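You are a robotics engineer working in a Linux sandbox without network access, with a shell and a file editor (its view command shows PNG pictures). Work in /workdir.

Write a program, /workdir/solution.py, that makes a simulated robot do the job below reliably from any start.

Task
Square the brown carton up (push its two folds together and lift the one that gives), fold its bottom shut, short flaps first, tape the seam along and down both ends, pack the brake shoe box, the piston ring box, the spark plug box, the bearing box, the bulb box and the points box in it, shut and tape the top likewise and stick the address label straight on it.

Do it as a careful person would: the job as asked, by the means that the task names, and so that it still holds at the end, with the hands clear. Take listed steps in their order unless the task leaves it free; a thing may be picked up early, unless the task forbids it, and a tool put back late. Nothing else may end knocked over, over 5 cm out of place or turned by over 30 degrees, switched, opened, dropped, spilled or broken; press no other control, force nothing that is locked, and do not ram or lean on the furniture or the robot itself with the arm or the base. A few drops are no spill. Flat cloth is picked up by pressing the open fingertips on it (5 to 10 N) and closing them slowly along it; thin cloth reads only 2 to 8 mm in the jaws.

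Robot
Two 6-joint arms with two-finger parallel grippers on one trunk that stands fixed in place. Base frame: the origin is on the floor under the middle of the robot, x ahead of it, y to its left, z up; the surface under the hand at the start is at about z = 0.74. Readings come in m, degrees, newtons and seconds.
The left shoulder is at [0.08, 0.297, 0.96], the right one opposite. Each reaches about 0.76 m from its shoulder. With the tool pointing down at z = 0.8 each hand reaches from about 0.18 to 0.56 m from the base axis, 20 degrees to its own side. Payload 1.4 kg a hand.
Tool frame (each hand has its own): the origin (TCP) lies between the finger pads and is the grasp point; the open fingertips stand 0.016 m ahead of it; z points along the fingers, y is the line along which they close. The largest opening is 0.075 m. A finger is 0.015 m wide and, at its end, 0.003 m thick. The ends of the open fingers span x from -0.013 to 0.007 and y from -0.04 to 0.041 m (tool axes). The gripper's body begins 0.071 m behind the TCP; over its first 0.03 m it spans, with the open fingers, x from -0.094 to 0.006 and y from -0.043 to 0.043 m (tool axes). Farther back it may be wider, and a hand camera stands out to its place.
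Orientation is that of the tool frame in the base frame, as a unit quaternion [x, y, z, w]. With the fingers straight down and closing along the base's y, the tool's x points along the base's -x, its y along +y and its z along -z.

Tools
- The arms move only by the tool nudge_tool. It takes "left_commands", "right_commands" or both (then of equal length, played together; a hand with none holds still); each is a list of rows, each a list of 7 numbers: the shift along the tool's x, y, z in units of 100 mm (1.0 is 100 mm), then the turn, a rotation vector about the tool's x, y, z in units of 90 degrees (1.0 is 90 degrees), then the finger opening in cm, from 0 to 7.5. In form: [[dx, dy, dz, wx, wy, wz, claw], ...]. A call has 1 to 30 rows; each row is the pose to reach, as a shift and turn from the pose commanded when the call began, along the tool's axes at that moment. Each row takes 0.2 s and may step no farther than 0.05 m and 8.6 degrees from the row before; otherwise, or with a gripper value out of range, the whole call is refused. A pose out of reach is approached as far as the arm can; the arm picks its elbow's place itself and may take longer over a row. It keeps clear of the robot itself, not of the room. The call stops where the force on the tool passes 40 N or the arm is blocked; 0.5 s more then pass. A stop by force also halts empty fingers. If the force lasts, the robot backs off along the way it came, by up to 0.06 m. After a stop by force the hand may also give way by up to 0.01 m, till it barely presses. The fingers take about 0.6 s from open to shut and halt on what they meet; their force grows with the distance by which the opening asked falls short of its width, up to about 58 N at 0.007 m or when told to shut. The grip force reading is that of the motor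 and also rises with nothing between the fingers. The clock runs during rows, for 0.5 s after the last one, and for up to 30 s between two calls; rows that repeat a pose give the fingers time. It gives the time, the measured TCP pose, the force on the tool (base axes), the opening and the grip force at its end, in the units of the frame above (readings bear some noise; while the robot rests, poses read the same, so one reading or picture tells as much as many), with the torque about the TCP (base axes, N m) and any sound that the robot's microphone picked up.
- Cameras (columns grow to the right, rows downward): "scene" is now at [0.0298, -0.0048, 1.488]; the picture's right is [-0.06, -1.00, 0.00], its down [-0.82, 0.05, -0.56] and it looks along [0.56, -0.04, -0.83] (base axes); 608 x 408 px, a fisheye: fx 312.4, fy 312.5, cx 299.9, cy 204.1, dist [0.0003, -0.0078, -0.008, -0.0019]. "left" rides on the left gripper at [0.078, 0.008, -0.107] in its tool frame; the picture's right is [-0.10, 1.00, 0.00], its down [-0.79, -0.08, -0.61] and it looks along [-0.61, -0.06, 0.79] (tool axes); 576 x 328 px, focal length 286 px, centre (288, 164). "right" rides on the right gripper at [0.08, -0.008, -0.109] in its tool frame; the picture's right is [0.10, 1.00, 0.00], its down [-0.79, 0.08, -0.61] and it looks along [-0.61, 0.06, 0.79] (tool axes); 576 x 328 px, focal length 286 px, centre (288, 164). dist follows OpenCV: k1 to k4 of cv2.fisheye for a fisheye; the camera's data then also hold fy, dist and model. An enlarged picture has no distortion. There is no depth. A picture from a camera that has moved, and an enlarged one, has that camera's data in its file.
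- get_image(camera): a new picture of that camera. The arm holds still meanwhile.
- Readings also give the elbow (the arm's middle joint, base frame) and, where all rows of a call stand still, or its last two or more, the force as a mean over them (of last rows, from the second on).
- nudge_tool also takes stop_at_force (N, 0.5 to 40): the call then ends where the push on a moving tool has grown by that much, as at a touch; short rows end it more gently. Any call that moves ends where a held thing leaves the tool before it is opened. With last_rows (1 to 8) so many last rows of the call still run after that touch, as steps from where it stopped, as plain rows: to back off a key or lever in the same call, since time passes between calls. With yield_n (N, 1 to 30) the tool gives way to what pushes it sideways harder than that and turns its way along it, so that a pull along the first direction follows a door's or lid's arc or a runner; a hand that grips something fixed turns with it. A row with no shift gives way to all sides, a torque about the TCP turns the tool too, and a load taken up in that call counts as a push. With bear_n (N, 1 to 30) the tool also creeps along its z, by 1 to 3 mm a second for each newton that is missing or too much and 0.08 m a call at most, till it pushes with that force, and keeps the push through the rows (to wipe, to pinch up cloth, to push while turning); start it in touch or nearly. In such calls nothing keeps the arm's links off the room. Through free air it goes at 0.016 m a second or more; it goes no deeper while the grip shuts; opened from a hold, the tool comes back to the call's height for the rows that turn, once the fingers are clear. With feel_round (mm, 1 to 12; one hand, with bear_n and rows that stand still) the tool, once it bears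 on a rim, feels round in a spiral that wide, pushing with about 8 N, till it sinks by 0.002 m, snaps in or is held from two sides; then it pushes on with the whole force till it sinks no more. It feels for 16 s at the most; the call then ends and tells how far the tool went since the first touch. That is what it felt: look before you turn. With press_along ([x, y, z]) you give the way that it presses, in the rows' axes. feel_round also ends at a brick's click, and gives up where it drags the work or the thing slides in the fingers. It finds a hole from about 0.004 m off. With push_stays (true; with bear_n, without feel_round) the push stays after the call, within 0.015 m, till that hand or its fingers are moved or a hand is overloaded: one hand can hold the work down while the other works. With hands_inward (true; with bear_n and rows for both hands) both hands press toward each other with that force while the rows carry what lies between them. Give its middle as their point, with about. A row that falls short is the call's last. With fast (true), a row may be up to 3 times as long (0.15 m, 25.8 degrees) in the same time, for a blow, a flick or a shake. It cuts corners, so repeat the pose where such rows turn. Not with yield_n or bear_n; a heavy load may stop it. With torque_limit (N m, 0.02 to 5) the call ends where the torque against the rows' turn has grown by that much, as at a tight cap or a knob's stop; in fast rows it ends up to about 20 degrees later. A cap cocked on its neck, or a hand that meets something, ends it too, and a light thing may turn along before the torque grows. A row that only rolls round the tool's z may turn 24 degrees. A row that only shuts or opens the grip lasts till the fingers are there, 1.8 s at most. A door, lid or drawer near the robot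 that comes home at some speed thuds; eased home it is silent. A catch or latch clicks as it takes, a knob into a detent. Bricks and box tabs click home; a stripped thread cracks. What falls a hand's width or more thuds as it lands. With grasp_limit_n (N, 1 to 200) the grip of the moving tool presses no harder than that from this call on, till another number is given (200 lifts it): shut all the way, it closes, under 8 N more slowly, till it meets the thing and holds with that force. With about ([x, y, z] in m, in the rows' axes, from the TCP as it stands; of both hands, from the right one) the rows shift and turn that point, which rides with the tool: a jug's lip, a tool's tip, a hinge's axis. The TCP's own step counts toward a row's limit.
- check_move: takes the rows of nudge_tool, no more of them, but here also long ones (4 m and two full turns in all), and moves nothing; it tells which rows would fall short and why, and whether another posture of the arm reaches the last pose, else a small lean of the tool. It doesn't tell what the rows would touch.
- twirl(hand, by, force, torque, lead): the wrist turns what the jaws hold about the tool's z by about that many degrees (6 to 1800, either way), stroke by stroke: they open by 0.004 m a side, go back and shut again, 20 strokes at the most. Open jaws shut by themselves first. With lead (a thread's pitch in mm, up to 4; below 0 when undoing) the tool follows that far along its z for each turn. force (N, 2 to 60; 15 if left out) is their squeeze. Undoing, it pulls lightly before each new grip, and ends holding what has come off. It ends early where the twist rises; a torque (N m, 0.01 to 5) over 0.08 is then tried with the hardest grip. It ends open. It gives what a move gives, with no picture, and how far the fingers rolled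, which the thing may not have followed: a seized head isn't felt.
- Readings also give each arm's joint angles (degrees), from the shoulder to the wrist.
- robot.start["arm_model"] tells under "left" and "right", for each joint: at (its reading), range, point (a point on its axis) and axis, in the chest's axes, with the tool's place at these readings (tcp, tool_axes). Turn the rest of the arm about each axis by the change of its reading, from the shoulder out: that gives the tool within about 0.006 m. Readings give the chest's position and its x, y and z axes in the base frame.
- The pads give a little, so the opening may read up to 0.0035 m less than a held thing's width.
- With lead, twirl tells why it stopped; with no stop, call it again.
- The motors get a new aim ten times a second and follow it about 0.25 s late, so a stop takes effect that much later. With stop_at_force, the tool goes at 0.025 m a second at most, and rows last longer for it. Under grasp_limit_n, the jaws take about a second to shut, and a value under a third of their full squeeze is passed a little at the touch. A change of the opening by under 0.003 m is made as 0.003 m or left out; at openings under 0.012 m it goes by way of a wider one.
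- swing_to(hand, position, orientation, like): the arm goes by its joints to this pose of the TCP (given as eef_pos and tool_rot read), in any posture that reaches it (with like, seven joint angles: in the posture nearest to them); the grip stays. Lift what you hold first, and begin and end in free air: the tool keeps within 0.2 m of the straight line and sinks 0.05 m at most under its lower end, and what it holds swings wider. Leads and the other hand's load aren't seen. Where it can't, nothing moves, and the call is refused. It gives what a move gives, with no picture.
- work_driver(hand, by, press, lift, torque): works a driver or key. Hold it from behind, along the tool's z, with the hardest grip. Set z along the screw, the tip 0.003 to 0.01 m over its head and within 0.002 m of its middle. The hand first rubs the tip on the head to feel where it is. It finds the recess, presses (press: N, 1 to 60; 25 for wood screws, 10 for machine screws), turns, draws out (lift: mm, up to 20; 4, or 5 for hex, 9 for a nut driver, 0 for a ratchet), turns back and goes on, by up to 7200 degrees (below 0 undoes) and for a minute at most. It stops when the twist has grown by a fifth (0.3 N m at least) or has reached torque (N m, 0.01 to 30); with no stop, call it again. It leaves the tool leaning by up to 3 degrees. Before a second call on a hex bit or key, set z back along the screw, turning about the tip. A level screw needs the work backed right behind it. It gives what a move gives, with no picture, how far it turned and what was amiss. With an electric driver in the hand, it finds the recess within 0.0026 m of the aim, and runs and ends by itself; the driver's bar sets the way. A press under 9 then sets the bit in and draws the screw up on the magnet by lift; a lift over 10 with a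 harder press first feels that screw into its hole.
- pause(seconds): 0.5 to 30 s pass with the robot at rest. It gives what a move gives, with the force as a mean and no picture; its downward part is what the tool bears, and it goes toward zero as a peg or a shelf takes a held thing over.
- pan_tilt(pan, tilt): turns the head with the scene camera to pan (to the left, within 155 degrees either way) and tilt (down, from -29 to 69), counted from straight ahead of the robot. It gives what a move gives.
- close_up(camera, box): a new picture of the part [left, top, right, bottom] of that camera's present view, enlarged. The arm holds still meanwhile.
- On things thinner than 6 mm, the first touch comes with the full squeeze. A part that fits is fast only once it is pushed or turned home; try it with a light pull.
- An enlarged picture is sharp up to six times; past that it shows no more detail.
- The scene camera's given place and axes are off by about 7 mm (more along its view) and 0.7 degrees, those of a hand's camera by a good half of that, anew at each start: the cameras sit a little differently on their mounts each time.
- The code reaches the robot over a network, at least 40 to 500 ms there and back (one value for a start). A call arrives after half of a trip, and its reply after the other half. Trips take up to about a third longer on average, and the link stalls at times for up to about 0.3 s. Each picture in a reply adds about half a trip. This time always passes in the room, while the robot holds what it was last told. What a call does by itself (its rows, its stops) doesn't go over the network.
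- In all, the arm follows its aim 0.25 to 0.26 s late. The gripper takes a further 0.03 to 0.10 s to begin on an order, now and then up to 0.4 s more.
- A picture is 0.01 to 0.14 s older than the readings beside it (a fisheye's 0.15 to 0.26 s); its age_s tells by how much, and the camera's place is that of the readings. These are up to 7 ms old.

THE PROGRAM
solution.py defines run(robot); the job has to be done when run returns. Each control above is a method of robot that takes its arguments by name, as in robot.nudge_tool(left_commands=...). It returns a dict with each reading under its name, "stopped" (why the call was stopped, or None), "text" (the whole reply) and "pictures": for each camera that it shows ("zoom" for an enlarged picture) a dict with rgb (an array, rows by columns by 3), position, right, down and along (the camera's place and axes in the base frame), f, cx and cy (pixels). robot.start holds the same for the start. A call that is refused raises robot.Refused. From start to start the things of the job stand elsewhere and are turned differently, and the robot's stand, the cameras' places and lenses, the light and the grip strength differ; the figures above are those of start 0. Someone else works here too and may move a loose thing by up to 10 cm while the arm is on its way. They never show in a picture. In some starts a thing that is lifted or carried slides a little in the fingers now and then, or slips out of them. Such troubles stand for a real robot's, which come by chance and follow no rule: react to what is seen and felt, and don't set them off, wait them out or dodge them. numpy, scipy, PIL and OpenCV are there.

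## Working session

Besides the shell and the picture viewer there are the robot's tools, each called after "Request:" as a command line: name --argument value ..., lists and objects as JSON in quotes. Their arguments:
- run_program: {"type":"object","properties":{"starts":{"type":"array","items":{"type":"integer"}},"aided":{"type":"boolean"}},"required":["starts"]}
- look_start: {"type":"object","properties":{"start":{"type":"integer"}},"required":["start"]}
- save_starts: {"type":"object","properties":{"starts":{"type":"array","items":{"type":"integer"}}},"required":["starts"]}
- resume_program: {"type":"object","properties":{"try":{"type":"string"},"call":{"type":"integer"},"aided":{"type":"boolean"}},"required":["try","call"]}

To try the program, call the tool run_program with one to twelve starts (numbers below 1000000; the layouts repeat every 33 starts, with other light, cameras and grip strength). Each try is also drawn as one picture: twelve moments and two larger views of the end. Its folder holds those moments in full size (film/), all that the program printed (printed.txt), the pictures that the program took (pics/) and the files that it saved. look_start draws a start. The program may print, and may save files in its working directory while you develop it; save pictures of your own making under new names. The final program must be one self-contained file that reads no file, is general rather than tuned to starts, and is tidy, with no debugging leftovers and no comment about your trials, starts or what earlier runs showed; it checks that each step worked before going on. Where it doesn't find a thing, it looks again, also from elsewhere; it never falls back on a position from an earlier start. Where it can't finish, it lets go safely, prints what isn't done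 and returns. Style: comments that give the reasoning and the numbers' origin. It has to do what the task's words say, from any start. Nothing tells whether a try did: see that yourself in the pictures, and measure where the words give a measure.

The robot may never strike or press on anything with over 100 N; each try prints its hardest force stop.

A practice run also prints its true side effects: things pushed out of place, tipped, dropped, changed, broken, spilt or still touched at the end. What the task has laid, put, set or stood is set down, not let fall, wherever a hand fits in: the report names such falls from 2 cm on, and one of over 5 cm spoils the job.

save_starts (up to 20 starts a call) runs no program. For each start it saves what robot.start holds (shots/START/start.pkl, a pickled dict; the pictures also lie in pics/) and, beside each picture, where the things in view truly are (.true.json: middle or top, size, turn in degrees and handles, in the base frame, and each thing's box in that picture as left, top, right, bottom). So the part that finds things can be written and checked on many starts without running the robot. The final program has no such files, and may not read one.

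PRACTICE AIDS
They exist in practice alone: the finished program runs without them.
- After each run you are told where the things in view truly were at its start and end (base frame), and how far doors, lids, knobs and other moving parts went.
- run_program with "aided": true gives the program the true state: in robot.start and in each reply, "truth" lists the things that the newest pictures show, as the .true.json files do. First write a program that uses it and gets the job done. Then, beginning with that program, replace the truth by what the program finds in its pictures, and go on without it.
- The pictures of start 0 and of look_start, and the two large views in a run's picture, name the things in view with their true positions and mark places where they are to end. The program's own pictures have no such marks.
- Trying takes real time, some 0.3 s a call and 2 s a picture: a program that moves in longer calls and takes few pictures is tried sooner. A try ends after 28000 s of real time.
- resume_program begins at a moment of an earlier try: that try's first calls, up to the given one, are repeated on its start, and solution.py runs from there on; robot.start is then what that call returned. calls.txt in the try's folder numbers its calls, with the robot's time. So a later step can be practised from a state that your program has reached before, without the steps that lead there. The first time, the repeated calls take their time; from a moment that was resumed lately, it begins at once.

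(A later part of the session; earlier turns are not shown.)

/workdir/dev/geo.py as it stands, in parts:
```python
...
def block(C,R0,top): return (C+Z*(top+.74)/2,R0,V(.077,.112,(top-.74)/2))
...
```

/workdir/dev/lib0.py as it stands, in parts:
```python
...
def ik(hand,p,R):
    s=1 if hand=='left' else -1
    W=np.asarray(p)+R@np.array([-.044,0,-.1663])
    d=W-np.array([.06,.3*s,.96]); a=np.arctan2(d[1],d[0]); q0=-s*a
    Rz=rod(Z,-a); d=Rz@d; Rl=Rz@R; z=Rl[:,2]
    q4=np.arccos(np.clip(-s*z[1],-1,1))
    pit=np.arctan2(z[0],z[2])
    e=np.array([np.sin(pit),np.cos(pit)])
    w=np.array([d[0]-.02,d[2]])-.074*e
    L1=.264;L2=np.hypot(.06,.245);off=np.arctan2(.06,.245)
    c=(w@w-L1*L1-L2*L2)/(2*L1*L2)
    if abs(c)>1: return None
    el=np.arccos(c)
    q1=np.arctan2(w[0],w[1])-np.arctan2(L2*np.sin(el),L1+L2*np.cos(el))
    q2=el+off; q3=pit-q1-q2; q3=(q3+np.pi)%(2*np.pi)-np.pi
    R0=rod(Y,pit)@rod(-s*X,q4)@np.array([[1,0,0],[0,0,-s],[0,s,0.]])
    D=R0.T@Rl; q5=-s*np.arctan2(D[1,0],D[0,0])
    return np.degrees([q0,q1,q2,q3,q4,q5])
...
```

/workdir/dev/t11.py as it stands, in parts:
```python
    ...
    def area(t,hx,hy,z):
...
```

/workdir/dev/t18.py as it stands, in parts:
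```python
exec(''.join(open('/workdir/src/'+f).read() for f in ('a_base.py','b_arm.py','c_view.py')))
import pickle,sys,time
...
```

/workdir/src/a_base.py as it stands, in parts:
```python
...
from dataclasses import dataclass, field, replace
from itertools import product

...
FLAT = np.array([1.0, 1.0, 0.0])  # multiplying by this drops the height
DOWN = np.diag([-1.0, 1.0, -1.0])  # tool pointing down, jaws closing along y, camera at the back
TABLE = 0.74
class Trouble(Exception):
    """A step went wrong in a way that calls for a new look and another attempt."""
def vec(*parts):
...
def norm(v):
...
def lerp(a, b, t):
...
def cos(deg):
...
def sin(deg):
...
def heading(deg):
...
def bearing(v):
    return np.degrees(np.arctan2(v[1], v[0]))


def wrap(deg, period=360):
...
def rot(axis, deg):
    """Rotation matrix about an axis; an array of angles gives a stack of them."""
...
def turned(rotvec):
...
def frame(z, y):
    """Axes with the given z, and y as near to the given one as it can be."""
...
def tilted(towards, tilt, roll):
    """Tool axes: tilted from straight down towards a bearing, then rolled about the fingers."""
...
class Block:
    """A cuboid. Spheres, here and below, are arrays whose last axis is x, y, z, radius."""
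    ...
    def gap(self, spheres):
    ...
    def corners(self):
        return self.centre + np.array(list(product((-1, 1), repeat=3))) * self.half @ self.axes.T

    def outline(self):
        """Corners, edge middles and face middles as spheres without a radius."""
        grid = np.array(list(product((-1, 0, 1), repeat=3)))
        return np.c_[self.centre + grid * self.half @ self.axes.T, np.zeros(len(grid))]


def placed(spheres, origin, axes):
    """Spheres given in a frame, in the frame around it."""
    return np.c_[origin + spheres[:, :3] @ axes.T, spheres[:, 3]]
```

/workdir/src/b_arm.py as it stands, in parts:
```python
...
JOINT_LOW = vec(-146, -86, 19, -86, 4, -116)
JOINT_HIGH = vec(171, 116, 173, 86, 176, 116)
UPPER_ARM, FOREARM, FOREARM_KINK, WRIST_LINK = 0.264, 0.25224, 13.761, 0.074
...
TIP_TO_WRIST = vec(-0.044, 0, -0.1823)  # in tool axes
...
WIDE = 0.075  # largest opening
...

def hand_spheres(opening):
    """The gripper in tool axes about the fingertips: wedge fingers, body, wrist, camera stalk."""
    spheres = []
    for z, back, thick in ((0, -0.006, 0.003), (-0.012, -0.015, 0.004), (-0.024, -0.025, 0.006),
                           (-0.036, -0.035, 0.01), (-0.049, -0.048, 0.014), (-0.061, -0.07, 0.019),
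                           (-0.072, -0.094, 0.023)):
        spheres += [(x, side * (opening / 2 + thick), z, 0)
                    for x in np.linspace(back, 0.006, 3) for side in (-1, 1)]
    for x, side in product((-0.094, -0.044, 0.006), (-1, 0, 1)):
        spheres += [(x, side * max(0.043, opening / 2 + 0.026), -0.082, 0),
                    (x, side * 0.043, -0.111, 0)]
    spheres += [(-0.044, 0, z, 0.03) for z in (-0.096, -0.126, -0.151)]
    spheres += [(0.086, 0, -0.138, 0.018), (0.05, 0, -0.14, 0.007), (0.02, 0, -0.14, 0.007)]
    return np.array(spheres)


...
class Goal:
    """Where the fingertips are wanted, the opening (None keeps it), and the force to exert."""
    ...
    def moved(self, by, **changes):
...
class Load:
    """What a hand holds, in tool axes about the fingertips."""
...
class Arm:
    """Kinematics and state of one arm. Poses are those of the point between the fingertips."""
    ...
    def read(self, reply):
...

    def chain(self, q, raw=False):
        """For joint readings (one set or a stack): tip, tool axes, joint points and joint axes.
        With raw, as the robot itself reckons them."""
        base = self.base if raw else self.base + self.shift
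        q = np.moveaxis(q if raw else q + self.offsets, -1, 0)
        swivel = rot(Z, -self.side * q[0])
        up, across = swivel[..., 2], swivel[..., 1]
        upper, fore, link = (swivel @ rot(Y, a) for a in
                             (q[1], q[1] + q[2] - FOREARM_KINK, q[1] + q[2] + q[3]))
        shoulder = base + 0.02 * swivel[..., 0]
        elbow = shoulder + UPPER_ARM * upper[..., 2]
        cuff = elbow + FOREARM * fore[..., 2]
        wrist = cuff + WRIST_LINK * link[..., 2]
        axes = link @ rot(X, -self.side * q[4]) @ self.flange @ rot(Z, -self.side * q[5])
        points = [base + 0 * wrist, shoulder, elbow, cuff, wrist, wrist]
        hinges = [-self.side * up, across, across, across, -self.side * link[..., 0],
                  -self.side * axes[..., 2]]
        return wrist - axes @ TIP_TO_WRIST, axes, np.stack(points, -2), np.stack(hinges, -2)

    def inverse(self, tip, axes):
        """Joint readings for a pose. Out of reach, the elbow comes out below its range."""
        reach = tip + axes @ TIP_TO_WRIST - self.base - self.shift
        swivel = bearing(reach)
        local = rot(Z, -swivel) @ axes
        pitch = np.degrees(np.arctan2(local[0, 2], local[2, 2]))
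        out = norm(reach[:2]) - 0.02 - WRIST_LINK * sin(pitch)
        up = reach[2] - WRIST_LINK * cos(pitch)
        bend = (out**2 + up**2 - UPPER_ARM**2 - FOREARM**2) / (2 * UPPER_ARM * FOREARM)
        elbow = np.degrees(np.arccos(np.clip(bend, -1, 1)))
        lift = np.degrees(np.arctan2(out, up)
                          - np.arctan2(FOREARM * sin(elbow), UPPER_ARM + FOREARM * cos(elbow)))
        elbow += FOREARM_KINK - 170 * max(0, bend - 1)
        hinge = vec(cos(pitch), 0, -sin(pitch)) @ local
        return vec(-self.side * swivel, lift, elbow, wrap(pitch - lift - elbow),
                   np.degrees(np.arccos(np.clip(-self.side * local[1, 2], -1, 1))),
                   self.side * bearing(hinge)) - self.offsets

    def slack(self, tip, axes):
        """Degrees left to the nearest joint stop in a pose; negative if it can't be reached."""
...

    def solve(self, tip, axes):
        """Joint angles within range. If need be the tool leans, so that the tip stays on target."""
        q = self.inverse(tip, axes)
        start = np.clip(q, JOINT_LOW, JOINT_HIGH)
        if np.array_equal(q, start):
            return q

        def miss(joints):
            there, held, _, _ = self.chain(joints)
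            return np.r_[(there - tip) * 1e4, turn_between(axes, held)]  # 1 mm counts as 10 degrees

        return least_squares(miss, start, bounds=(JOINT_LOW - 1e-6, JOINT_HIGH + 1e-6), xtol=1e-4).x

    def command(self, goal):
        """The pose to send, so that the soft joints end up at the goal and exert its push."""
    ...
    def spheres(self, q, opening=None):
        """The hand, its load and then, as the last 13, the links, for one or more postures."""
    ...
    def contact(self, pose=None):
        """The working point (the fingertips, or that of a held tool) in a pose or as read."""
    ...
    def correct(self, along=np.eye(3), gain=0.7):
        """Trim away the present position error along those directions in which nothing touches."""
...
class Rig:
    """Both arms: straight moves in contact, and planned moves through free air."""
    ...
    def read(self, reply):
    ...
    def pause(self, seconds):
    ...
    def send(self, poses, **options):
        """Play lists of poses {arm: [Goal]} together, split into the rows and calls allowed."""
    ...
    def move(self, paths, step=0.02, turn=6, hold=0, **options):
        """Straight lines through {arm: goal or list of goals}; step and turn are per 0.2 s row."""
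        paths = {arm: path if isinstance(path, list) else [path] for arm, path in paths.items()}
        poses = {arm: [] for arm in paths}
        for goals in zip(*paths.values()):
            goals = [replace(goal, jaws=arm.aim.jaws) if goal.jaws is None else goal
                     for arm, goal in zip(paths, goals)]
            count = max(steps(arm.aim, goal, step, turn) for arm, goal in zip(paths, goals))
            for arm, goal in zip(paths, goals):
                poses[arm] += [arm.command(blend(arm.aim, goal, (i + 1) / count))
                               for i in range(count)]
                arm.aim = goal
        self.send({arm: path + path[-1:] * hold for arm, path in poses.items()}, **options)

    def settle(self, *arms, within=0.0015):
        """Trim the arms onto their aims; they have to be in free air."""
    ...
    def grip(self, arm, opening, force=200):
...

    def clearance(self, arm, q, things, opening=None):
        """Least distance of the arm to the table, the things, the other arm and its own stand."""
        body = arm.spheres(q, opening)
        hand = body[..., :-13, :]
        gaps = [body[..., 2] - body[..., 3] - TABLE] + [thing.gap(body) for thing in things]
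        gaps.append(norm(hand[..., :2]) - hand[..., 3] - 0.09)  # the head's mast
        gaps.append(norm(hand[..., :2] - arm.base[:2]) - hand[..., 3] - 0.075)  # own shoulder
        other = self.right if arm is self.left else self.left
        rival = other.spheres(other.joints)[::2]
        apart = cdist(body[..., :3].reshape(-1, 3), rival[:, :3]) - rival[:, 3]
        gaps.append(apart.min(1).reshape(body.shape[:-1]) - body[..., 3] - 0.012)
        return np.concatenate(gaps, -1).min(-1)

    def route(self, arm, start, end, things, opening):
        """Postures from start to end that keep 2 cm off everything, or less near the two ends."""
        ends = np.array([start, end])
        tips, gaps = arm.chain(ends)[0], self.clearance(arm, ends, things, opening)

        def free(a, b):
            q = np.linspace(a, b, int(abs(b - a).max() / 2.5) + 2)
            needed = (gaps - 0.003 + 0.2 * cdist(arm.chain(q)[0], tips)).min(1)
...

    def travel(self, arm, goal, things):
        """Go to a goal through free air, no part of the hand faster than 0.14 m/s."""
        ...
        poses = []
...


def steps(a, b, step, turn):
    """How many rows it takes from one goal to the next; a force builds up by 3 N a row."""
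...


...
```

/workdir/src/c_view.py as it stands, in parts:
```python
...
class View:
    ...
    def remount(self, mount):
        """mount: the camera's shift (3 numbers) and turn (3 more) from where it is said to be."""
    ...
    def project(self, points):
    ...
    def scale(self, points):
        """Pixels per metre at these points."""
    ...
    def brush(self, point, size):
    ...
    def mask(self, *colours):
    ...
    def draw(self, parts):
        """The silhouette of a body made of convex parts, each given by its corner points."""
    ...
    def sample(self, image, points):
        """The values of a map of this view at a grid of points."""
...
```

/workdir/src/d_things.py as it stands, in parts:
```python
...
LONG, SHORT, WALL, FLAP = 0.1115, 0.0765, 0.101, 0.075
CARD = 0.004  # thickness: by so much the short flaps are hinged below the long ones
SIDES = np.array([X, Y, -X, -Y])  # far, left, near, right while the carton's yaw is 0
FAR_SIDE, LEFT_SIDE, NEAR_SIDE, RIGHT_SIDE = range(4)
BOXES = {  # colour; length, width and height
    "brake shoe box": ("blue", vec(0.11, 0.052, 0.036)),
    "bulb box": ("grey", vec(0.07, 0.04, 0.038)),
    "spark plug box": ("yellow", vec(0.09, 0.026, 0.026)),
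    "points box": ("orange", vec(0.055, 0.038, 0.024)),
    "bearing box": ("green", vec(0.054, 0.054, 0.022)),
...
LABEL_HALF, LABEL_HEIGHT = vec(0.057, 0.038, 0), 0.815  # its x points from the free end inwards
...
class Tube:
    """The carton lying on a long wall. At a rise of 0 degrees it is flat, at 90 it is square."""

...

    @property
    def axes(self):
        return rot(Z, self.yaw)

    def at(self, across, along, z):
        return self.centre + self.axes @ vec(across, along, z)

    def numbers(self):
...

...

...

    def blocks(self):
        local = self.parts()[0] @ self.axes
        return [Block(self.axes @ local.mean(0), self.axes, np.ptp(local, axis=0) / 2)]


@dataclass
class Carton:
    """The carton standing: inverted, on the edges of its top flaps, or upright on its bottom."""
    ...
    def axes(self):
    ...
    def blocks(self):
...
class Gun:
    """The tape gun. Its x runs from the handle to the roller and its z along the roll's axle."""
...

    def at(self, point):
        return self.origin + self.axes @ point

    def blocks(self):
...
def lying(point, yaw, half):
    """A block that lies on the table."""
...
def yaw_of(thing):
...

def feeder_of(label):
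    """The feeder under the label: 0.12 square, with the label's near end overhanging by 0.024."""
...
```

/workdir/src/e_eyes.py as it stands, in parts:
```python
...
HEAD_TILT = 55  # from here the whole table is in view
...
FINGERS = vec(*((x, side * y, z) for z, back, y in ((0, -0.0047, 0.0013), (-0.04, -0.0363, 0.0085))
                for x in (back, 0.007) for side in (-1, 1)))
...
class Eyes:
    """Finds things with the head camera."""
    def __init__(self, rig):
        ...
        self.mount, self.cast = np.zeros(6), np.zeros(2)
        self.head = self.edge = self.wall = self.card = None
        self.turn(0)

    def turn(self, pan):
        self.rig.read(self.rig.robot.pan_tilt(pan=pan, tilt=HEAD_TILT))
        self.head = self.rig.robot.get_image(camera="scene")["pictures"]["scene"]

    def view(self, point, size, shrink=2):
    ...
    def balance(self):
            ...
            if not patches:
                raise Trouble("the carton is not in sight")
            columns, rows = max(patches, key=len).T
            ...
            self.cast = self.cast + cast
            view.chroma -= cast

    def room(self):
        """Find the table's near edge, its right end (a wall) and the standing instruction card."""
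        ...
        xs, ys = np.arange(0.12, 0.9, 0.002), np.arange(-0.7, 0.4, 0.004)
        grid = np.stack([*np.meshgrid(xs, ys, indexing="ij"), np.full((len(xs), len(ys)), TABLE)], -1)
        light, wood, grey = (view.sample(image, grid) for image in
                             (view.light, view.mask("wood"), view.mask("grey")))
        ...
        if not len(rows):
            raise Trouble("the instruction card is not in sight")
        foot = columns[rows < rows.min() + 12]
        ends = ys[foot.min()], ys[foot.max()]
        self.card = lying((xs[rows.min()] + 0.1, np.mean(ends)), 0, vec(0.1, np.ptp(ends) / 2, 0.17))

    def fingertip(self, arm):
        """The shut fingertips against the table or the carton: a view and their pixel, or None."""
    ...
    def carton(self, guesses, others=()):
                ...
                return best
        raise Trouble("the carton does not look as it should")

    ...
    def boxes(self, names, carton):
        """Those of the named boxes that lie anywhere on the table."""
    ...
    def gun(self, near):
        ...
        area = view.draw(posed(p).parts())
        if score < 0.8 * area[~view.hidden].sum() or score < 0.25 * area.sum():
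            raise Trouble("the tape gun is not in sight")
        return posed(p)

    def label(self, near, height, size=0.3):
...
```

```bash
cd /workdir/src; mkdir -p ../old; mv x_exp*.py ../old/; python - <<'E'
import re
a=open('a_base.py').read()
a=a.replace("    return np.degrees(np.arctan2(v[1], v[0]))","    return np.degrees(np.arctan2(v[..., 1], v[..., 0]))")
a=a.replace('''def placed(spheres, origin, axes):
    """Spheres given in a frame, in the frame around it."""
    return np.c_[origin + spheres[:, :3] @ axes.T, spheres[:, 3]]
''','''def placed(spheres, origin, axes):
    """Spheres given in a frame, in the frame around it."""
    return np.c_[origin + spheres[:, :3] @ axes.T, spheres[:, 3]]


def grid(*values):
    """All combinations of the given values: one array for each argument."""
    return np.array(list(product(*values)), float).T
''')
a=a.replace('''        grid = np.array(list(product((-1, 0, 1), repeat=3)))
        return np.c_[self.centre + grid * self.half @ self.axes.T, np.zeros(len(grid))]''','''        signs = grid(*[(-1, 0, 1)] * 3).T
        return np.c_[self.centre + signs * self.half @ self.axes.T, np.zeros(len(signs))]''')
a=a.replace("np.array(list(product((-1, 1), repeat=3))) * self.half","grid(*[(-1, 1)] * 3).T * self.half")
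open('a_base.py','w').write(a)
b=open('b_arm.py').read()
i=b.index("    def inverse(self"); j=b.index("    def solve(self")
b=b[:i]+'''    def inverse(self, tip, axes):
        """Joint readings for a pose or a stack. Out of reach, the elbow comes out below its range."""
        reach = tip + axes @ TIP_TO_WRIST - self.base - self.shift
        swivel = bearing(reach)
        local = rot(Z, -swivel) @ axes
        pitch = np.degrees(np.arctan2(local[..., 0, 2], local[..., 2, 2]))
        out = norm(reach[..., :2]) - 0.02 - WRIST_LINK * sin(pitch)
        up = reach[..., 2] - WRIST_LINK * cos(pitch)
        bend = (out**2 + up**2 - UPPER_ARM**2 - FOREARM**2) / (2 * UPPER_ARM * FOREARM)
        elbow = np.degrees(np.arccos(np.clip(bend, -1, 1)))
        lift = np.degrees(np.arctan2(out, up)
                          - np.arctan2(FOREARM * sin(elbow), UPPER_ARM + FOREARM * cos(elbow)))
        elbow = elbow + FOREARM_KINK - 170 * np.maximum(0, bend - 1)
        wrist = np.degrees(np.arccos(np.clip(-self.side * local[..., 1, 2], -1, 1)))
        roll = bearing((rot(Y, -pitch) @ local)[..., 0, :])
        return np.stack([-self.side * swivel, lift, elbow, wrap(pitch - lift - elbow), wrist,
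                         self.side * roll], -1) - self.offsets

'''+b[j:]
b=b.replace('''def hand_spheres(opening):''','''def slack(q):
    """Degrees left to the nearest joint stop; negative if a posture can't be taken."""
    return np.minimum(q - JOINT_LOW, JOINT_HIGH - q).min(-1)


@lru_cache
def hand_spheres(opening):''')
i=b.index("    def clearance(self"); j=b.index("    def route(self")
b=b[:i]+'''    def other(self, arm):
        return self.right if arm is self.left else self.left

    def clearance(self, arm, q, things, opening=None):
        """Least distance of the arm to the table, the things, the other arm and its own stand."""
        body = arm.spheres(q, opening)
        hand = body[..., :-13, :]
        gaps = [body[..., 2] - body[..., 3] - TABLE] + [thing.gap(body) for thing in things]
        gaps.append(norm(hand[..., :2]) - hand[..., 3] - 0.09)  # the head's mast
        gaps.append(norm(hand[..., :2] - arm.base[:2]) - hand[..., 3] - 0.075)  # own shoulder
        gaps.append(apart(body, self.other(arm).spheres(self.other(arm).joints)[::2]))
        return np.min([gap.min(-1) for gap in gaps], 0)

'''+b[j:]
i=b.index("    def travel(self"); j=b.index("def steps(")
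b=b[:i]+'''    def way(self, arm, goal, things):
        """One posture a row on the way to a goal, no part of the hand faster than 0.14 m/s."""
        start, end = arm.solve(arm.aim.tip, arm.aim.axes), arm.solve(goal.tip, goal.axes)
        route = self.route(arm, start, end, things, max(goal.jaws, arm.aim.jaws))
        postures = []
        for a, b in zip(route, route[1:]):
            swept = norm(np.diff(arm.spheres(np.linspace(a, b, 5))[..., :3], axis=0)).sum(0).max()
            count = int(max(swept / 0.028, abs(b - a).max() / 7)) + 1
            postures += list(np.linspace(a, b, count + 1)[1:])
        return postures

    def travel(self, goals, things):
        """Go to {arm: goal} through free air; both at once unless they would come near each other."""
        goals = {arm: arm.with_jaws(goal) for arm, goal in goals.items()}
        ways = {arm: self.way(arm, goal, things) for arm, goal in goals.items()}
        count = max(map(len, ways.values())) + 1
        ways = {arm: way + way[-1:] * (count - len(way)) for arm, way in ways.items()}
        if len(ways) == 2:
            bodies = zip(*(arm.spheres(np.array(way)) for arm, way in ways.items()))
            if min(apart(a, b).min() for a, b in bodies) < 0.02:
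                for arm, goal in goals.items():
                    self.travel({arm: goal}, things)
                return
        for arm, goal in goals.items():
            arm.aim, arm.trim = goal, np.zeros(3)
        self.send({arm: [arm.command(Goal(*arm.chain(q)[:2], arm.aim.jaws)) for q in way]
                   for arm, way in ways.items()})


def apart(spheres, others):
    """Distances between two arms, less 0.012 for the parts that the spheres leave out."""
    distances = cdist(spheres[..., :3].reshape(-1, 3), others[:, :3]) - others[:, 3]
    return distances.min(1).reshape(spheres.shape[:-1]) - spheres[..., 3] - 0.012


'''+b[j:]
b=b.replace('''            goals = [replace(goal, jaws=arm.aim.jaws) if goal.jaws is None else goal
                     for arm, goal in zip(paths, goals)]''','''            goals = [arm.with_jaws(goal) for arm, goal in zip(paths, goals)]''')
b=b.replace('''    def chain(self, q, raw=False):''','''    def with_jaws(self, goal):
        return replace(goal, jaws=self.aim.jaws) if goal.jaws is None else goal

    def chain(self, q, raw=False):''')
open('b_arm.py','w').write(b)
a=open('a_base.py').read().replace("from itertools import product","from functools import lru_cache\nfrom itertools import product")
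open('a_base.py','w').write(a)
e=open('e_eyes.py').read()
e=e.replace("grid = np.stack([*np.meshgrid(xs, ys, indexing=\"ij\"), np.full((len(xs), len(ys)), TABLE)], -1)","points = grid(xs, ys, [TABLE]).T.reshape(len(xs), len(ys), 3)").replace("view.sample(image, grid)","view.sample(image, points)")
open('e_eyes.py','w').write(e)
E
cd ../dev; cat > t27.py <<'E'
exec(open('base.py').read())
class FakeRig(Rig):
    def __init__(s):
        s.left,s.right=s.arms=Arm('left'),Arm('right')
        for a,q in zip(s.arms,(vec(-15,0,80,45,90,0),vec(0,0,80,45,90,0))): a.joints=q; a.aim=Goal(*a.chain(q)[:2],0)
rig=FakeRig(); a=rig.left
q=np.random.uniform(JOINT_LOW,JOINT_HIGH,(5,6))*[.5,.5,1,1,1,1]; print(abs(a.inverse(*a.chain(q)[:2])-q).max(1), a.inverse(*a.chain(q[0])[:2])-q[0])
to,ti,ro=grid(range(-75,76,15),range(25,80,10),range(-180,180,20))
for inv in (True,False):
 for wx in (.41,.455):
  print(inv,wx)
  for yaw in range(-20,125,10):
    o=[]
    for pair in (1,0):
      c=Carton(vec(wx,.03,0),yaw,inv,vec(0,0,0,0) if yaw<25 else vec(0,90,0,90)); r=[]
      for arm in rig.arms:
        n=c.axes@SIDES[pair]; n=n*np.sign(n[1]+1e-6)*arm.side
        tip=c.at(0,0,-.035)+n*((LONG if pair else SHORT)+.02)
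        A=tilted(bearing(-n)+to,ti,ro); q=arm.inverse(tip,A); s=slack(q); ok=(s>0)&(A[:,:,2]@-n>.35)
        if not ok.any(): r.append('   -   '); continue
        g=rig.clearance(arm,q[ok],c.blocks(),0); sc=np.minimum(s[ok]/10,g/.01); k=sc.argmax(); r.append('%.1f(%d,%d,%d)'%(sc[k],to[ok][k],ti[ok][k],ro[ok][k]))
      o.append(' '.join(r))
    print('  ',yaw,' | '.join(o))
E
time python t27.py
```

```text
[0. 0. 0. 0. 0.] [-0. -0.  0. -0. -0.  0.]
True 0.41
   -20 1.8(30,65,-40) 1.9(0,75,80) | 1.8(15,65,120) 1.7(-60,65,20)
   -10 1.8(15,65,-60) 1.9(-15,75,40) | 1.9(0,75,100) 1.1(-60,55,-160)
   0 1.8(15,65,-60) 1.9(-15,75,40) |    -    1.9(15,75,-40)
   10 1.9(15,75,-40) 1.8(-15,65,60) | 0.7(60,45,160) 1.9(0,75,-100)
   20 1.8(0,75,0) 1.8(-15,65,60) | 1.7(60,65,-20) 1.9(0,75,-100)
   30 1.8(-15,65,-120) 1.8(-30,65,40) | 1.7(60,65,-20) 1.8(-15,65,-120)
   40 1.8(-30,65,40) 1.7(-45,65,20) | 1.7(45,65,-20) 1.8(-30,65,40)
   50 1.8(-30,55,-140) 1.7(-45,65,20) | 1.8(30,55,-40) 1.8(15,65,120)
   60 1.8(30,65,140) 1.7(-60,65,20) | 1.8(30,65,-40) 1.8(15,65,-60)
   70 1.8(15,65,120) 1.6(-60,65,-180) | 1.8(15,65,-60) 1.9(0,75,80)
   80 1.9(0,75,60)    -    | 1.8(15,65,-60) 1.9(0,75,100)
   90 1.9(-15,75,40)    -    | 1.8(15,65,-60) 1.9(-15,75,40)
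   100    -    1.9(15,75,-40) | 1.9(15,75,-40) 1.8(-15,65,60)
   110 1.5(60,65,160) 1.9(-15,75,40) | 1.9(0,75,-100) 1.8(-15,65,60)
   120 1.7(60,65,-20) 1.8(-15,65,-120) | 1.8(-15,65,-120) 1.8(-30,65,40)
True 0.455
   -20 1.8(30,65,-40) 1.9(0,75,80) | 1.8(15,65,120) 1.6(-60,65,-180)
   -10 1.8(15,65,-60) 1.9(-15,75,40) | 1.9(0,75,100)    -   
   0 1.8(15,65,-60) 1.9(-15,75,40) |    -    1.9(0,75,-100)
   10 1.9(15,75,-40) 1.8(-15,65,60) |    -    1.9(0,75,-100)
   20 1.9(15,75,-40) 1.8(-15,65,60) | 1.4(60,65,160) 1.9(0,75,-100)
   30 1.9(0,75,-80) 1.8(-30,65,40) | 1.7(60,65,-20) 1.9(-15,75,40)
   40 1.8(-15,65,-120) 1.7(-45,65,20) | 1.7(45,65,-20) 1.8(15,65,-60)
   50 1.8(-30,65,-140) 1.7(-60,65,20) | 1.7(45,65,-20) 1.9(15,75,-40)
   60 1.8(30,65,140) 1.7(-60,65,20) | 1.8(30,65,-40) 1.9(0,75,80)
   70 1.8(15,65,120)    -    | 1.8(15,65,-60) 1.9(0,75,80)
   80 1.9(0,75,80)    -    | 1.8(15,65,-60) 1.9(0,75,80)
   90 1.9(-15,75,40)    -    | 1.8(15,65,-60) 1.9(-15,75,40)
   100    -    1.9(0,75,-100) | 1.9(15,75,-40) 1.8(-15,65,60)
   110    -    1.9(0,75,-100) | 1.9(0,75,-80) 1.8(-15,65,60)
   120 1.7(60,65,-20) 1.8(-15,65,-120) | 1.9(0,75,-100) 1.8(-30,65,40)
False 0.41
   -20 1.8(15,65,-60) 1.9(0,75,80) | 1.8(15,65,120) 1.7(-60,65,20)
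   -10 1.8(15,65,-60) 1.8(-15,65,60) | 1.8(15,65,120) 1.2(-60,55,-160)
   0 1.8(15,65,-60) 1.9(-15,75,40) |    -    1.9(15,75,-40)
   10 1.9(15,75,-40) 1.8(-15,65,60) | 1.3(60,55,160) 1.9(0,75,-100)
   20 1.8(-15,65,-120) 1.8(-15,65,60) | 1.7(60,65,-20) 1.9(-15,75,40)
   30 1.8(-15,65,-120) 1.8(-30,65,40) | 1.7(45,45,-40) 1.8(-15,65,-120)
   40 1.8(-15,55,-120) 1.8(-30,65,40) | 1.7(45,65,-20) 1.8(-15,55,-120)
   50 1.7(-45,65,20) 1.7(-45,65,20) | 1.8(30,65,-40) 1.8(15,65,120)
   60 1.8(30,55,140) 1.7(-60,65,20) | 1.8(30,65,-40) 1.8(15,65,120)
   70 1.8(15,65,120) 1.7(-60,65,20) | 1.8(15,65,-60) 1.9(15,75,-40)
   80 1.9(0,75,60)    -    | 1.8(15,65,-60) 1.9(0,75,100)
   90 1.9(-15,75,40)    -    | 1.8(15,65,-60) 1.9(-15,75,40)
   100 0.1(60,45,20) 1.8(15,65,-60) | 1.9(15,75,-40) 1.8(-15,65,60)
   110 1.6(60,55,-20) 1.9(-15,75,40) | 1.9(0,75,-80) 1.8(-15,65,60)
   120 1.7(60,65,-20) 1.8(-15,65,-120) | 1.8(-15,65,-120) 1.8(-15,65,60)
False 0.455
   -20 1.8(30,65,-40) 1.9(0,75,80) | 1.8(15,65,120) 1.4(-60,55,-180)
   -10 1.8(15,65,-60) 1.9(-15,75,40) | 1.9(15,75,-40)    -   
   0 1.8(15,65,-60) 1.9(-15,75,40) |    -    1.9(0,75,-100)
   10 1.9(15,75,-40) 1.8(-15,65,60) |    -    1.9(0,75,-100)
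   20 1.9(0,75,60) 1.8(-15,65,60) | 1.4(60,55,-180) 1.8(-15,65,-120)
   30 1.8(-15,65,-120) 1.8(-30,65,40) | 1.7(60,65,-20) 1.8(-15,65,60)
   40 1.8(-15,65,-120) 1.7(-45,65,20) | 1.7(45,65,-20) 1.8(-30,65,40)
   50 1.8(-30,55,40) 1.7(-45,65,20) | 1.7(45,65,-20) 1.8(15,65,120)
   60 1.8(30,55,140) 1.7(-60,65,20) | 1.8(30,65,-40) 1.8(-15,65,60)
   70 1.8(15,65,120) 0.6(-60,75,-20) | 1.8(15,65,-60) 1.9(0,75,100)
   80 1.9(15,75,-40)    -    | 1.8(15,65,-60) 1.9(0,75,100)
   90 1.9(0,75,-60)    -    | 1.8(15,65,-60) 1.9(-15,75,40)
   100    -    1.9(0,75,-80) | 1.9(15,75,-40) 1.8(-15,65,60)
   110    -    1.8(-15,65,-120) | 1.9(0,75,-100) 1.8(-15,65,60)
   120 1.7(60,65,-20) 1.8(-15,65,-120) | 1.9(-15,75,40) 1.8(-30,65,40)
real	0m6.172s
user	0m5.821s
sys	0m0.398s
```

```bash
cd /workdir/src; python - <<'E'
a=open('a_base.py').read()
a=a.replace('''    def outline(self):''','''    def blocks(self):
        return [self]

    def parts(self):
        return [self.corners()]

    def outline(self):''')
open('a_base.py','w').write(a)
e=open('e_eyes.py').read()
e=e.replace('''        self.head = self.edge = self.wall = self.card = None
        self.turn(0)

    def turn(self, pan):
        self.rig.read(self.rig.robot.pan_tilt(pan=pan, tilt=HEAD_TILT))
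        self.head = self.rig.robot.get_image(camera="scene")["pictures"]["scene"]
''','''        self.pan = self.head = self.edge = self.wall = self.card = None

    def turn(self, pan):
        if pan != self.pan:
            self.rig.read(self.rig.robot.pan_tilt(pan=pan, tilt=HEAD_TILT))
            self.pan = pan
            self.head = self.rig.robot.get_image(camera="scene")["pictures"]["scene"]

    def seek(self, what, find, *args):
        """What find(*args) finds, if need be with the head turned to either side."""
        for pan in (0, 20, -20):
            self.turn(pan)
            if found := find(*args):
                self.turn(0)
                return found
        self.turn(0)
        raise Trouble(f"{what} is not to be seen")
''')
e=e.replace('''                raise Trouble("the carton is not in sight")''','''                return False''')
e=e.replace('''            view.chroma -= cast
''','''            view.chroma -= cast
        return True
''')
e=e.replace('''            raise Trouble("the instruction card is not in sight")''','''            return False''')
e=e.replace('''vec(0.1, np.ptp(ends) / 2, 0.17))
''','''vec(0.1, np.ptp(ends) / 2, 0.17))
        return True
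''')
e=e.replace('''        raise Trouble("the carton does not look as it should")''','''        return None''')
e=e.replace('''        if score < 0.8 * area[~view.hidden].sum() or score < 0.25 * area.sum():
            raise Trouble("the tape gun is not in sight")
        return posed(p)
''','''        return posed(p) if score > max(0.8 * area[~view.hidden].sum(), 0.25 * area.sum()) else None

    def held_gun(self, arm, held):
        """The gun in the hand, in tool axes: it may sit otherwise than it was gripped."""
        def posed(p):
            axes = held.axes @ turned(vec(0, p[2], p[3]))
            return Gun(held.at(Gun.GRIP + vec(p[0], 0, p[1])) - axes @ Gun.GRIP, axes)

        def parts(p):
            return [arm.tip + part @ arm.axes.T for part in posed(p).parts()]

        view = self.view(parts(np.zeros(4))[1].mean(0) + 0.02 * Z, 0.34)
        weights = np.where(view.hidden, 0, 2.0 * view.mask("red", "orange") - 1)
        p, score = view.fit(weights, parts, np.zeros(4), (0.005, 0.005, 3, 2),
                            prior=(1e-3, 2e-3, 1e-3, 2e-3))
        return posed(p) if score > 0.5 * view.draw(parts(p)).sum() else None

    def bare(self, known):
        """A test of whether points of the table are free of everything but the known things."""
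        view = self.view(vec(0.45, 0.3, TABLE), 0.8)
        own = cv2.dilate(view.draw([part for thing in known for part in thing.parts()]),
                         view.brush(vec(0.45, 0.3, TABLE), 0.015))
        free = view.mask("wood") | (own > 0)
        return lambda points: view.sample(free, points[None] * FLAT + TABLE * Z).mean() > 0.9
''')
open('e_eyes.py','w').write(e)
d=open('d_things.py').read()
d=d.replace('''    def at(self, point):
        return self.origin + self.axes @ point
''','''    @property
    def centre(self):
        return self.at(self.CENTRE)

    def at(self, point):
        return self.origin + self.axes @ point
''')
d=d.replace('''def feeder_of(label):''','''def shifted(before, now, distance=0.012, angle=6, period=180):
    """Whether a thing has left its place by more than two sightings of it differ."""
    return (norm((now.centre - before.centre)[:2]) > distance
            or abs(wrap(yaw_of(now) - yaw_of(before), period)) > angle)


def wall_at(y):
    return Block(vec(0.5, y - 0.2, 1), np.eye(3), vec(1, 0.2, 1))


def feeder_of(label):''')
open('d_things.py','w').write(d)
E
cat > f_bench.py <<'E'
# ------------------------------------------------------------------------------------------ bench

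# High and to the sides, where the arms hide nothing on the table.
REST = {"left": vec(-15, 0, 80, 45, 90, 0), "right": vec(0, 0, 80, 45, 90, 0)}
# Whatever lies about on the table unnoticed stays below this layer.
CLUTTER = Block(vec(0.6, 0, TABLE), np.eye(3), vec(0.42, 1, 0.035))


class Bench:
    """The robot at the table, and what it knows of the things on it."""

    def __init__(self, robot):
        self.rig = Rig(robot)
        self.left, self.right = self.arms = self.rig.arms
        self.eyes = Eyes(self.rig)
        self.fixtures = [wall_at(-0.385)]  # until the wall is seen: just beyond the right shoulder
        self.carton = self.gun = self.label = None
        self.spot = self.gun_home = self.gun_park = self.held_gun = None
        self.boxes = {}

    def loose(self, *without):
        return [thing for thing in (self.carton, self.gun, *self.boxes.values())
                if thing and not any(thing is other for other in without)]

    def things(self, *without):
        return self.fixtures + [block for thing in self.loose(*without) for block in thing.blocks()]

    def go(self, goals):
        self.rig.travel(goals, self.things() + [CLUTTER])

    def rest(self, *arms):
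        self.go({arm: Goal(*arm.chain(REST[arm.name])[:2]) for arm in arms or self.arms})

    def ease(self, arm, tips, axes, things, opening):
        """How easy poses are to take: 1 with 8 degrees left in each joint and 6 mm of room."""
        q = arm.inverse(tips, axes)
        ease = slack(q) / 8
        if (ok := ease > 0).any():
            ease[ok] = np.minimum(ease[ok], self.rig.clearance(arm, q[ok], things, opening) / 0.006)
        return ease

    def see_carton(self, *guesses):
        others = [part for thing in self.loose(self.carton) for part in thing.parts()]
        self.carton = self.eyes.seek("the carton", self.eyes.carton, guesses or [self.carton], others)
        return self.carton

    def see_gun(self):
        self.gun = self.eyes.seek("the tape gun", self.eyes.gun, self.gun.origin)
        return self.gun

    def see_box(self, name):
        def find():
            return (self.eyes.box(name, self.boxes[name], self.carton) if name in self.boxes else None
                    ) or self.eyes.boxes([name], self.carton).get(name)

        self.boxes[name] = self.eyes.seek("the " + name, find)
        return self.boxes[name]

    def approach(self, goals):
        """Bring the hands next to the carton, and make sure that it is still there."""
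        before = self.carton
        self.go(goals)
        self.rig.settle(*goals)
        if shifted(before, self.see_carton()):
            raise Trouble("the carton has moved")
        self.carton = before  # the view without the arms in it was the better one

    def back_off(self):
        """Stop pushing, draw the hands back along their fingers, and go to rest."""
        for arm in self.arms:
            arm.trim = np.zeros(3)
        self.rig.move({arm: Goal(arm.tip, arm.axes) for arm in self.arms})
        for arm, _ in product(self.arms, range(6)):
            if self.rig.clearance(arm, arm.joints, self.things()) < 0.015:
                away = 0.02 * (Z - arm.axes[:, 2])
                self.rig.move({arm: arm.aim.moved(away)}, step=0.01)
        self.rest()

    def attempt(self, action, *args, tries=4):
        """Do action(bench, *args); after trouble, back off and begin it anew."""
        for left in reversed(range(tries)):
            try:
                return action(self, *args)
            except Trouble as trouble:
                if not left:
                    raise
                print(f"{trouble}; trying again")
                self.back_off()


def survey(bench):
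    """Find everything. Where to look first follows from the table's near edge and its right end."""
    eyes = bench.eyes
    eyes.seek("the carton", eyes.balance)
    eyes.seek("the instruction card", eyes.room)
    corner = vec(eyes.edge, eyes.wall, 0)
    bench.see_carton(bench.carton or Tube(corner + vec(0.15, 0.58, 0), 0, 0))
    bench.gun = eyes.seek("the tape gun", eyes.gun, corner + vec(0.22, 0.22, Gun.HEIGHT))
    bench.label = eyes.seek("the label", eyes.label, corner + vec(0.33, 0.1, 0), LABEL_HEIGHT, 0.5)
    bench.fixtures = [wall_at(eyes.wall), eyes.card, feeder_of(bench.label)]
    bench.boxes = eyes.boxes(BOXES, bench.carton)
    for name in BOXES.keys() - bench.boxes.keys():
        bench.see_box(name)
    # Both arms work best at x = 0.41 straight ahead; the carton has to stay on the table as it
    # is turned there, and clear of the gun.
    beside_gun = max(block.corners()[:, 1].max() for block in bench.gun.blocks())
    bench.spot = vec(np.clip(0.41, eyes.edge + 0.105, eyes.edge + 0.19),
                     max(0.03, beside_gun + 0.16), 0)


def touch_table(bench, arm, axes):
    """Set the shut fingertips on a free part of the table; False if there is none in reach."""
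    tips = grid(np.arange(bench.eyes.edge + 0.03, 0.66, 0.02), np.arange(-0.42, 0.43, 0.02),
                [TABLE + 0.04]).T
    room = np.min([thing.gap(np.c_[tips - 0.04 * Z, 0 * tips[:, 0]]) for thing in bench.things()], 0)
    ease = np.minimum(bench.ease(arm, tips, axes, bench.things(), 0) / 2.5, room / 0.035)
    ease = np.minimum(ease, slack(arm.inverse(tips - 0.06 * Z, axes)) / 15)
    best = np.argmax(np.minimum(ease, 1) - 0.5 * norm(tips[:, :2] - (0.42, 0.1 * arm.side)))
    if ease[best] < 0.7:
        return False
    bench.go({arm: Goal(tips[best] + 0.02 * Z, axes, 0)})
    # Aimed 18 mm below the table, the fingers touch it for certain, with about 3 N.
    bench.rig.move({arm: Goal(tips[best] - 0.058 * Z, axes)}, step=0.01, hold=2)
    return True


def calibrate(bench):
    """Bring the head camera and both arms into agreement with each other and with the table.

    Each hand shows its fingertips to the camera in several postures, and touches the table in
    some. Least squares then gives the camera's mounting error and each arm's joint offsets.
    """
    rig, eyes = bench.rig, bench.eyes
    sights, touches = [], []

    def show(arm):
        if seen := eyes.fingertip(arm):
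            sights.append((arm, arm.joints, *seen))

    for arm in bench.arms:
        side = arm.side
        for towards, tilt, roll in ((-20, 10, 0), (-90, 50, -60), (-10, 50, 0)):
            if touch_table(bench, arm, tilted(towards * side, tilt, roll * side)):
                touches.append((arm, arm.joints))
                show(arm)
                rig.move({arm: arm.aim.moved(0.08 * Z)})
        for along, height, tilt, roll in ((0.1, 0.84, 50, -130), (-0.04, 0.86, 55, -40),
                                          (0.06, 0.98, 55, -100)):
            # On the line from the camera to the carton, the fingers stand out against it.
            behind = bench.carton.at(-0.03, along * side - 0.075, TABLE)
            tip = lerp(behind, eyes.head["position"],
                       (height - TABLE) / (eyes.head["position"][2] - TABLE))
            bench.go({arm: Goal(tip, tilted(-80 * side, tilt, roll * side), 0)})
            show(arm)
        bench.rest(arm)

    def misfit(x):
        """In standard deviations: 1 mm for a measurement, and for the unknowns what the robot's
        description leads one to expect. Only the first wrist joint is off by whole degrees."""
        eyes.mount = x[:6] * vec(0.005, 0.005, 0.007, 0.45, 0.45, 0.45)
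        for arm, p in zip(bench.arms, x[6:].reshape(2, 8)):
            arm.calibrate(np.r_[p[:5] * vec(0.4, 0.4, 0.4, 3, 1), 0], p[5:] * 0.002)
        errors = []
        for arm, q, view, pixel in sights:
            view.remount(eyes.mount)
            tip = arm.chain(q)[0]
            errors += list((view.project(tip) - pixel) / view.scale(tip))
        for arm, q in touches:
            tip, axes, _, _ = arm.chain(q)
            errors.append(tip[2] + (FINGERS @ axes[2]).min() - TABLE)
        return np.r_[np.array(errors) / 0.001, x]

    if min(sum(sight[0] is arm for sight in sights) for arm in bench.arms) < 3:
        raise Trouble("the fingertips were not seen often enough")
    misfit(least_squares(misfit, np.zeros(22), loss="soft_l1", f_scale=2).x)


def get_ready(bench):
    bench.rest()
    survey(bench)
    calibrate(bench)
    survey(bench)


E
cat > g_boxes.py <<'E'
# ------------------------------------------------------------------------------------------ boxes

@dataclass
class Berth:
    """A box's place in the carton and how it is held for it.

    The hand fits into the carton only upright and in its near half, and its camera stops it 4 cm
    above the floor. So a box is taken by its near end with the fingers tilted forwards: with the
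    hand upright again, its far end reaches down to the floor.
    """

    along: float  # where along the carton
    lean: float  # of the hand towards the nearer end wall, to keep its body off it
    floor: float  # the height of what it is put on, above the carton's floor
    tilt: float  # of the fingers when they take it
    depth: float  # of the fingertips below its top
    inset: float  # of the fingertips from its near end


# In the order of packing. The low boxes go to the ends and the stack to the middle, which leaves
# the short flaps room to be bent in past level.
BERTHS = {
    "spark plug box": Berth(-0.077, -18, 0, 20, 0.013, 0.022),
    "points box": Berth(0.075, 18, 0, 20, 0.013, 0.018),
    "brake shoe box": Berth(-0.032, 0, 0, 10, 0.017, 0.026),
    "bulb box": Berth(0.026, 0, 0, 10, 0.017, 0.02),
    "bearing box": Berth(0, 0, 0.038, 0, 0.013, 0.02),
    "piston ring box": Berth(0, 0, 0.06, 0, 0.011, 0.02),
}
BOX_GRIP = 20  # N: holds the heaviest box by its end, and dents none


def jaws_for(box):
    return min(WIDE, 2 * box.half[1] + 0.026)


def grasps(box, tilts, leans, depth, inset):
    """Fingertip points, tool axes and tilts for gripping a box across its width, from any end."""
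    quarters = (0, 90, 180, 270) if box.half[0] == box.half[1] else (0, 180)
    quarter, tilt, lean = grid(quarters, tilts, leans)
    facing = box.axes @ rot(Z, quarter)
    tips = box.centre + facing @ vec(inset - box.half[0], 0, box.half[2] - depth)
    return tips, facing @ rot(X, lean) @ rot(Y, -tilt) @ DOWN, tilt


def grasp_ease(bench, arm, tips, axes, things, jaws):
    return np.minimum(*(bench.ease(arm, tips + up * Z, axes, things, jaws) for up in (0, 0.06)))


def packing_grasp(bench, name, box, things):
    """The left hand's grasp for putting a box in its berth, or None if it lies awkwardly."""
    berth = BERTHS[name]
    tips, axes, tilt = grasps(box, np.arange(-5, min(berth.tilt + 21, 31), 5), [0],
                              berth.depth, berth.inset)
    ease = grasp_ease(bench, bench.left, tips, axes, things, jaws_for(box))
    best = np.argmax(np.minimum(ease, 1.1) - 0.01 * abs(tilt - berth.tilt))
    return Goal(tips[best], axes[best], jaws_for(box)) if ease[best] > 0.7 else None


def take_box(bench, arm, name, grasp):
    """Grip a box and lift it. Gives the box as it then sits in the hand, in tool axes."""
    rig, box = bench.rig, bench.boxes[name]
    bench.go({arm: grasp.moved(0.07 * Z)})
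    seen = bench.eyes.box(name, box, bench.carton)
    if not seen or shifted(box, seen, 0.008, 10, 90):
        bench.rest(arm)
        if shifted(box, bench.see_box(name), 0.004, 5, 90):
            raise Trouble(f"the {name} has moved")
        bench.go({arm: grasp.moved(0.07 * Z)})
    rig.move({arm: grasp.moved(0.03 * Z)}, step=0.015)
    rig.settle(arm)
    rig.move({arm: grasp}, step=0.008, hold=1)
    arm.correct()
    rig.move({arm: grasp}, hold=1)
    rig.grip(arm, 0, BOX_GRIP)
    if not holds(arm, box):
        rig.grip(arm, grasp.jaws)
        raise Trouble(f"the {name} is not in the hand")
    centre = (box.centre - arm.tip) @ arm.axes * (1, 0, 1)  # the jaws centre it
    held = Block(centre, arm.axes.T @ box.axes, box.half)
    arm.load = Load(held.outline())
    del bench.boxes[name]
    rig.move({arm: grasp.moved(0.07 * Z, jaws=0)}, step=0.012)
    return held


def holds(arm, box):
    """The pads give, so the opening reads up to 3.5 mm less than the width."""
    return -0.006 < arm.opening - 2 * box.half[1] < 0.003


def release(bench, arm, opening):
    bench.rig.grip(arm, opening)
    arm.load = None


def carry_box(bench, arm, name, grasp, target):
    """Move a box to another place on the table."""
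    box = bench.boxes[name]
    turn = target.axes @ box.axes.T
    goal = Goal(target.centre + turn @ (grasp.tip - box.centre), turn @ grasp.axes, 0)
    take_box(bench, arm, name, grasp)
    bench.go({arm: goal.moved(0.07 * Z)})
    bench.rig.move({arm: goal.moved(0.02 * Z)}, step=0.015)
    bench.rig.settle(arm)
    bench.rig.move({arm: goal.moved(-0.002 * Z)}, step=0.006, hold=1)
    release(bench, arm, grasp.jaws)
    bench.boxes[name] = target
    bench.rig.move({arm: arm.aim.moved(0.07 * Z)})


def draw_box(bench, name):
    """Draw a box that can't be gripped nearer, with the shut fingertips pressed on its top."""
    box = bench.boxes[name]
    things = bench.things(box)
    top = box.centre + box.half[2] * Z
    options = []
    for arm, turn, length in product(bench.arms, range(-90, 91, 15), (0.05, 0.09, 0.13)):
        out = bearing(top - arm.base)
        way = -length * heading(out + turn)
        swept = np.vstack([replace(box, centre=box.centre + t * way).outline() for t in (0.3, 0.6, 1)])
        if swept[:, 0].min() < bench.eyes.edge or min(t.gap(swept).min() for t in things) < 0.008:
            continue
        tilt, roll = grid(range(10, 81, 10), (-90, -45, 0, 45, 90))
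        axes = tilted(out, tilt, roll)
        ease = np.minimum(*(bench.ease(arm, top + by, axes, things, 0) for by in (0, way)))
        merit = 4 * np.minimum(ease, 0.6) + 10 * length * cos(turn) - 0.003 * (tilt + abs(roll))
        options.append((merit.max(), arm, way, axes[merit.argmax()]))
    if not options or max(option[0] for option in options) < 0:
        raise Trouble(f"the {name} is out of reach")
    _, arm, way, axes = max(options, key=lambda option: option[0])
    rig, goal = bench.rig, Goal(top, axes, 0)
    bench.go({arm: goal.moved(0.06 * Z)})
    rig.move({arm: goal.moved(0.015 * Z)}, step=0.015)
    rig.settle(arm)
    rig.move({arm: [replace(goal, push=-4 * Z), goal.moved(way, push=-4 * Z), goal.moved(way),
                    goal.moved(way + 0.06 * Z)]}, step=0.01)
    bench.boxes[name] = replace(box, centre=box.centre + way)


def well_placed(bench, name, box, zone, carton):
    """Whether a box is out of the zone, and can be taken from there with the carton standing so."""
    others = bench.things(bench.boxes[name], bench.carton) + carton.blocks()
    sightline = np.c_[np.linspace(box.centre, bench.eyes.head["position"], 40), np.zeros(40)]
    return (all(part.gap(box.outline()).min() > 0 for part in zone)
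            and all(part.gap(sightline).min() > 0.01 for part in carton.blocks())
            and packing_grasp(bench, name, box, others) is not None)


def rearrange(bench, name, zone, carton):
    """Move a box to a good place, or else as far towards one as an arm can bring it."""
    box = bench.see_box(name)
    things, jaws = bench.things(box), jaws_for(box)
    bare = bench.eyes.bare(bench.loose())
    ideal = vec(bench.spot[0] - 0.03, 0.4, 0)  # straight ahead of the left arm and beside the carton

    def remoteness(block):
        return norm((block.centre - ideal)[:2])

    spots = [lying(p, p[2], box.half) for p in grid(
        np.arange(bench.eyes.edge + 0.04, 0.66, 0.02), np.arange(0, 0.62, 0.02), range(0, 360, 20)).T]
    spots.sort(key=lambda s: remoteness(s) + 0.0005 * abs(wrap(yaw_of(s), 180)))
    tips, axes, tilt = grasps(box, range(-10, 46, 11), (-12, 0, 12),
                              min(0.02, 2 * box.half[2] - 0.009), min(0.04, box.half[0]))
    plainness = 0.008 * abs(tilt) + abs(axes[:, 2, 1])  # upright and not leaning is best
    for final, arm in product((True, False), bench.arms):
        here = grasp_ease(bench, arm, tips, axes, things, jaws)
        usable = np.flatnonzero(here > 0.7)
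        for spot in spots if len(usable) else ():
            if not final and remoteness(spot) > remoteness(box) - 0.05:
                break
            turn = spot.axes @ box.axes.T
            there = (spot.centre + (tips[usable] - box.centre) @ turn.T, turn @ axes[usable])
            around = replace(spot, half=spot.half + (0.02, 0.03, 0)).outline()
            if (slack(arm.inverse(*there)).max() < 6 or not bare(around[:, :3])
                    or min(thing.gap(around).min() for thing in things) < 0.005
                    or final and not well_placed(bench, name, replace(spot, half=spot.half), zone, carton)):
                continue
            ease = np.minimum(here[usable], grasp_ease(bench, arm, *there, things, jaws))
            if ease.max() > 0.7:
                best = usable[np.argmax(np.where(ease > 0.7, np.minimum(ease, 1.2), -9)
                                        - plainness[usable])]
                carry_box(bench, arm, name, Goal(tips[best], axes[best], jaws), spot)
                return
    draw_box(bench, name)


def tidy(bench, names, zone, carton):
    """Move those of the named boxes that are in the zone or hard to take, the nearest first."""
    for _ in range(3 * len(names) + 1):
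        amiss = [name for name in names
                 if not well_placed(bench, name, bench.boxes[name], zone, carton)]
        if not amiss:
            return
        name = min(amiss, key=lambda n: norm(bench.boxes[n].centre - bench.left.base))
        bench.attempt(rearrange, name, zone, carton)
        bench.rest()
        bench.see_box(name)
    raise Trouble("there is no good place for the " + name)


def packing_place(bench):
    """Where the carton stands for packing: near and a little to the left, for the left hand."""
    return Carton(vec(max(0.39, bench.eyes.edge + 0.075), 0.08, 0), 0, inverted=False)


def squaring_place(bench):
    """Where the flat carton is squared: the right hand needs room between it and the gun."""
    beside_gun = max(block.corners()[:, 1].max() for block in bench.gun.blocks())
    return Tube(vec(bench.spot[0] + 0.025, max(0.02, beside_gun + 0.3), 0), 0, 0)


def make_room(bench):
    """Clear the boxes from where the carton will be squared and turned."""
    x, y = squaring_place(bench).centre[:2]
    left = max(y + 0.19, packing_place(bench).centre[1] + 0.15)
    zone = [lying((x - 0.01, left - 0.4), 0, vec(0.16, 0.4, 0.05)),
            lying((x + 0.045, y + 0.15), 0, vec(0.06, 0.1, 0.05))]  # the left hand lies low here
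    tidy(bench, list(BOXES), zone, packing_place(bench))


def pack_box(bench, name):
    rig, arm, berth = bench.rig, bench.left, BERTHS[name]
    carton = bench.see_carton()
    box = bench.see_box(name)
    grasp = packing_grasp(bench, name, box, bench.things(box))
    if not grasp:
        tidy(bench, [name], [], carton)
        box = bench.boxes[name]
        grasp = packing_grasp(bench, name, box, bench.things(box))
    held = take_box(bench, arm, name, grasp)
    axes = carton.axes @ rot(X, berth.lean) @ rot(Y, 3) @ DOWN
    # The box ends 10 mm from the near wall, and the hand's body as far from the far one.
    resting = TABLE + 2 * CARD + berth.floor - (held.corners() @ axes[2]).min()
    height = max(resting, 0.785 + 0.0003 * abs(berth.lean))
    inside = Goal(carton.at(-0.038, berth.along, 0) * FLAT + height * Z, axes, 0)
    clear = carton.top + FLAP + 0.015 - (held.corners() @ axes[2]).min()

    def at(z):
        return inside.moved(axes[:, 2] * (z - height) / axes[2, 2])

    bench.approach({arm: at(clear)})
    if holds(arm, box):
        for z in np.linspace(clear, height, 4)[1:]:
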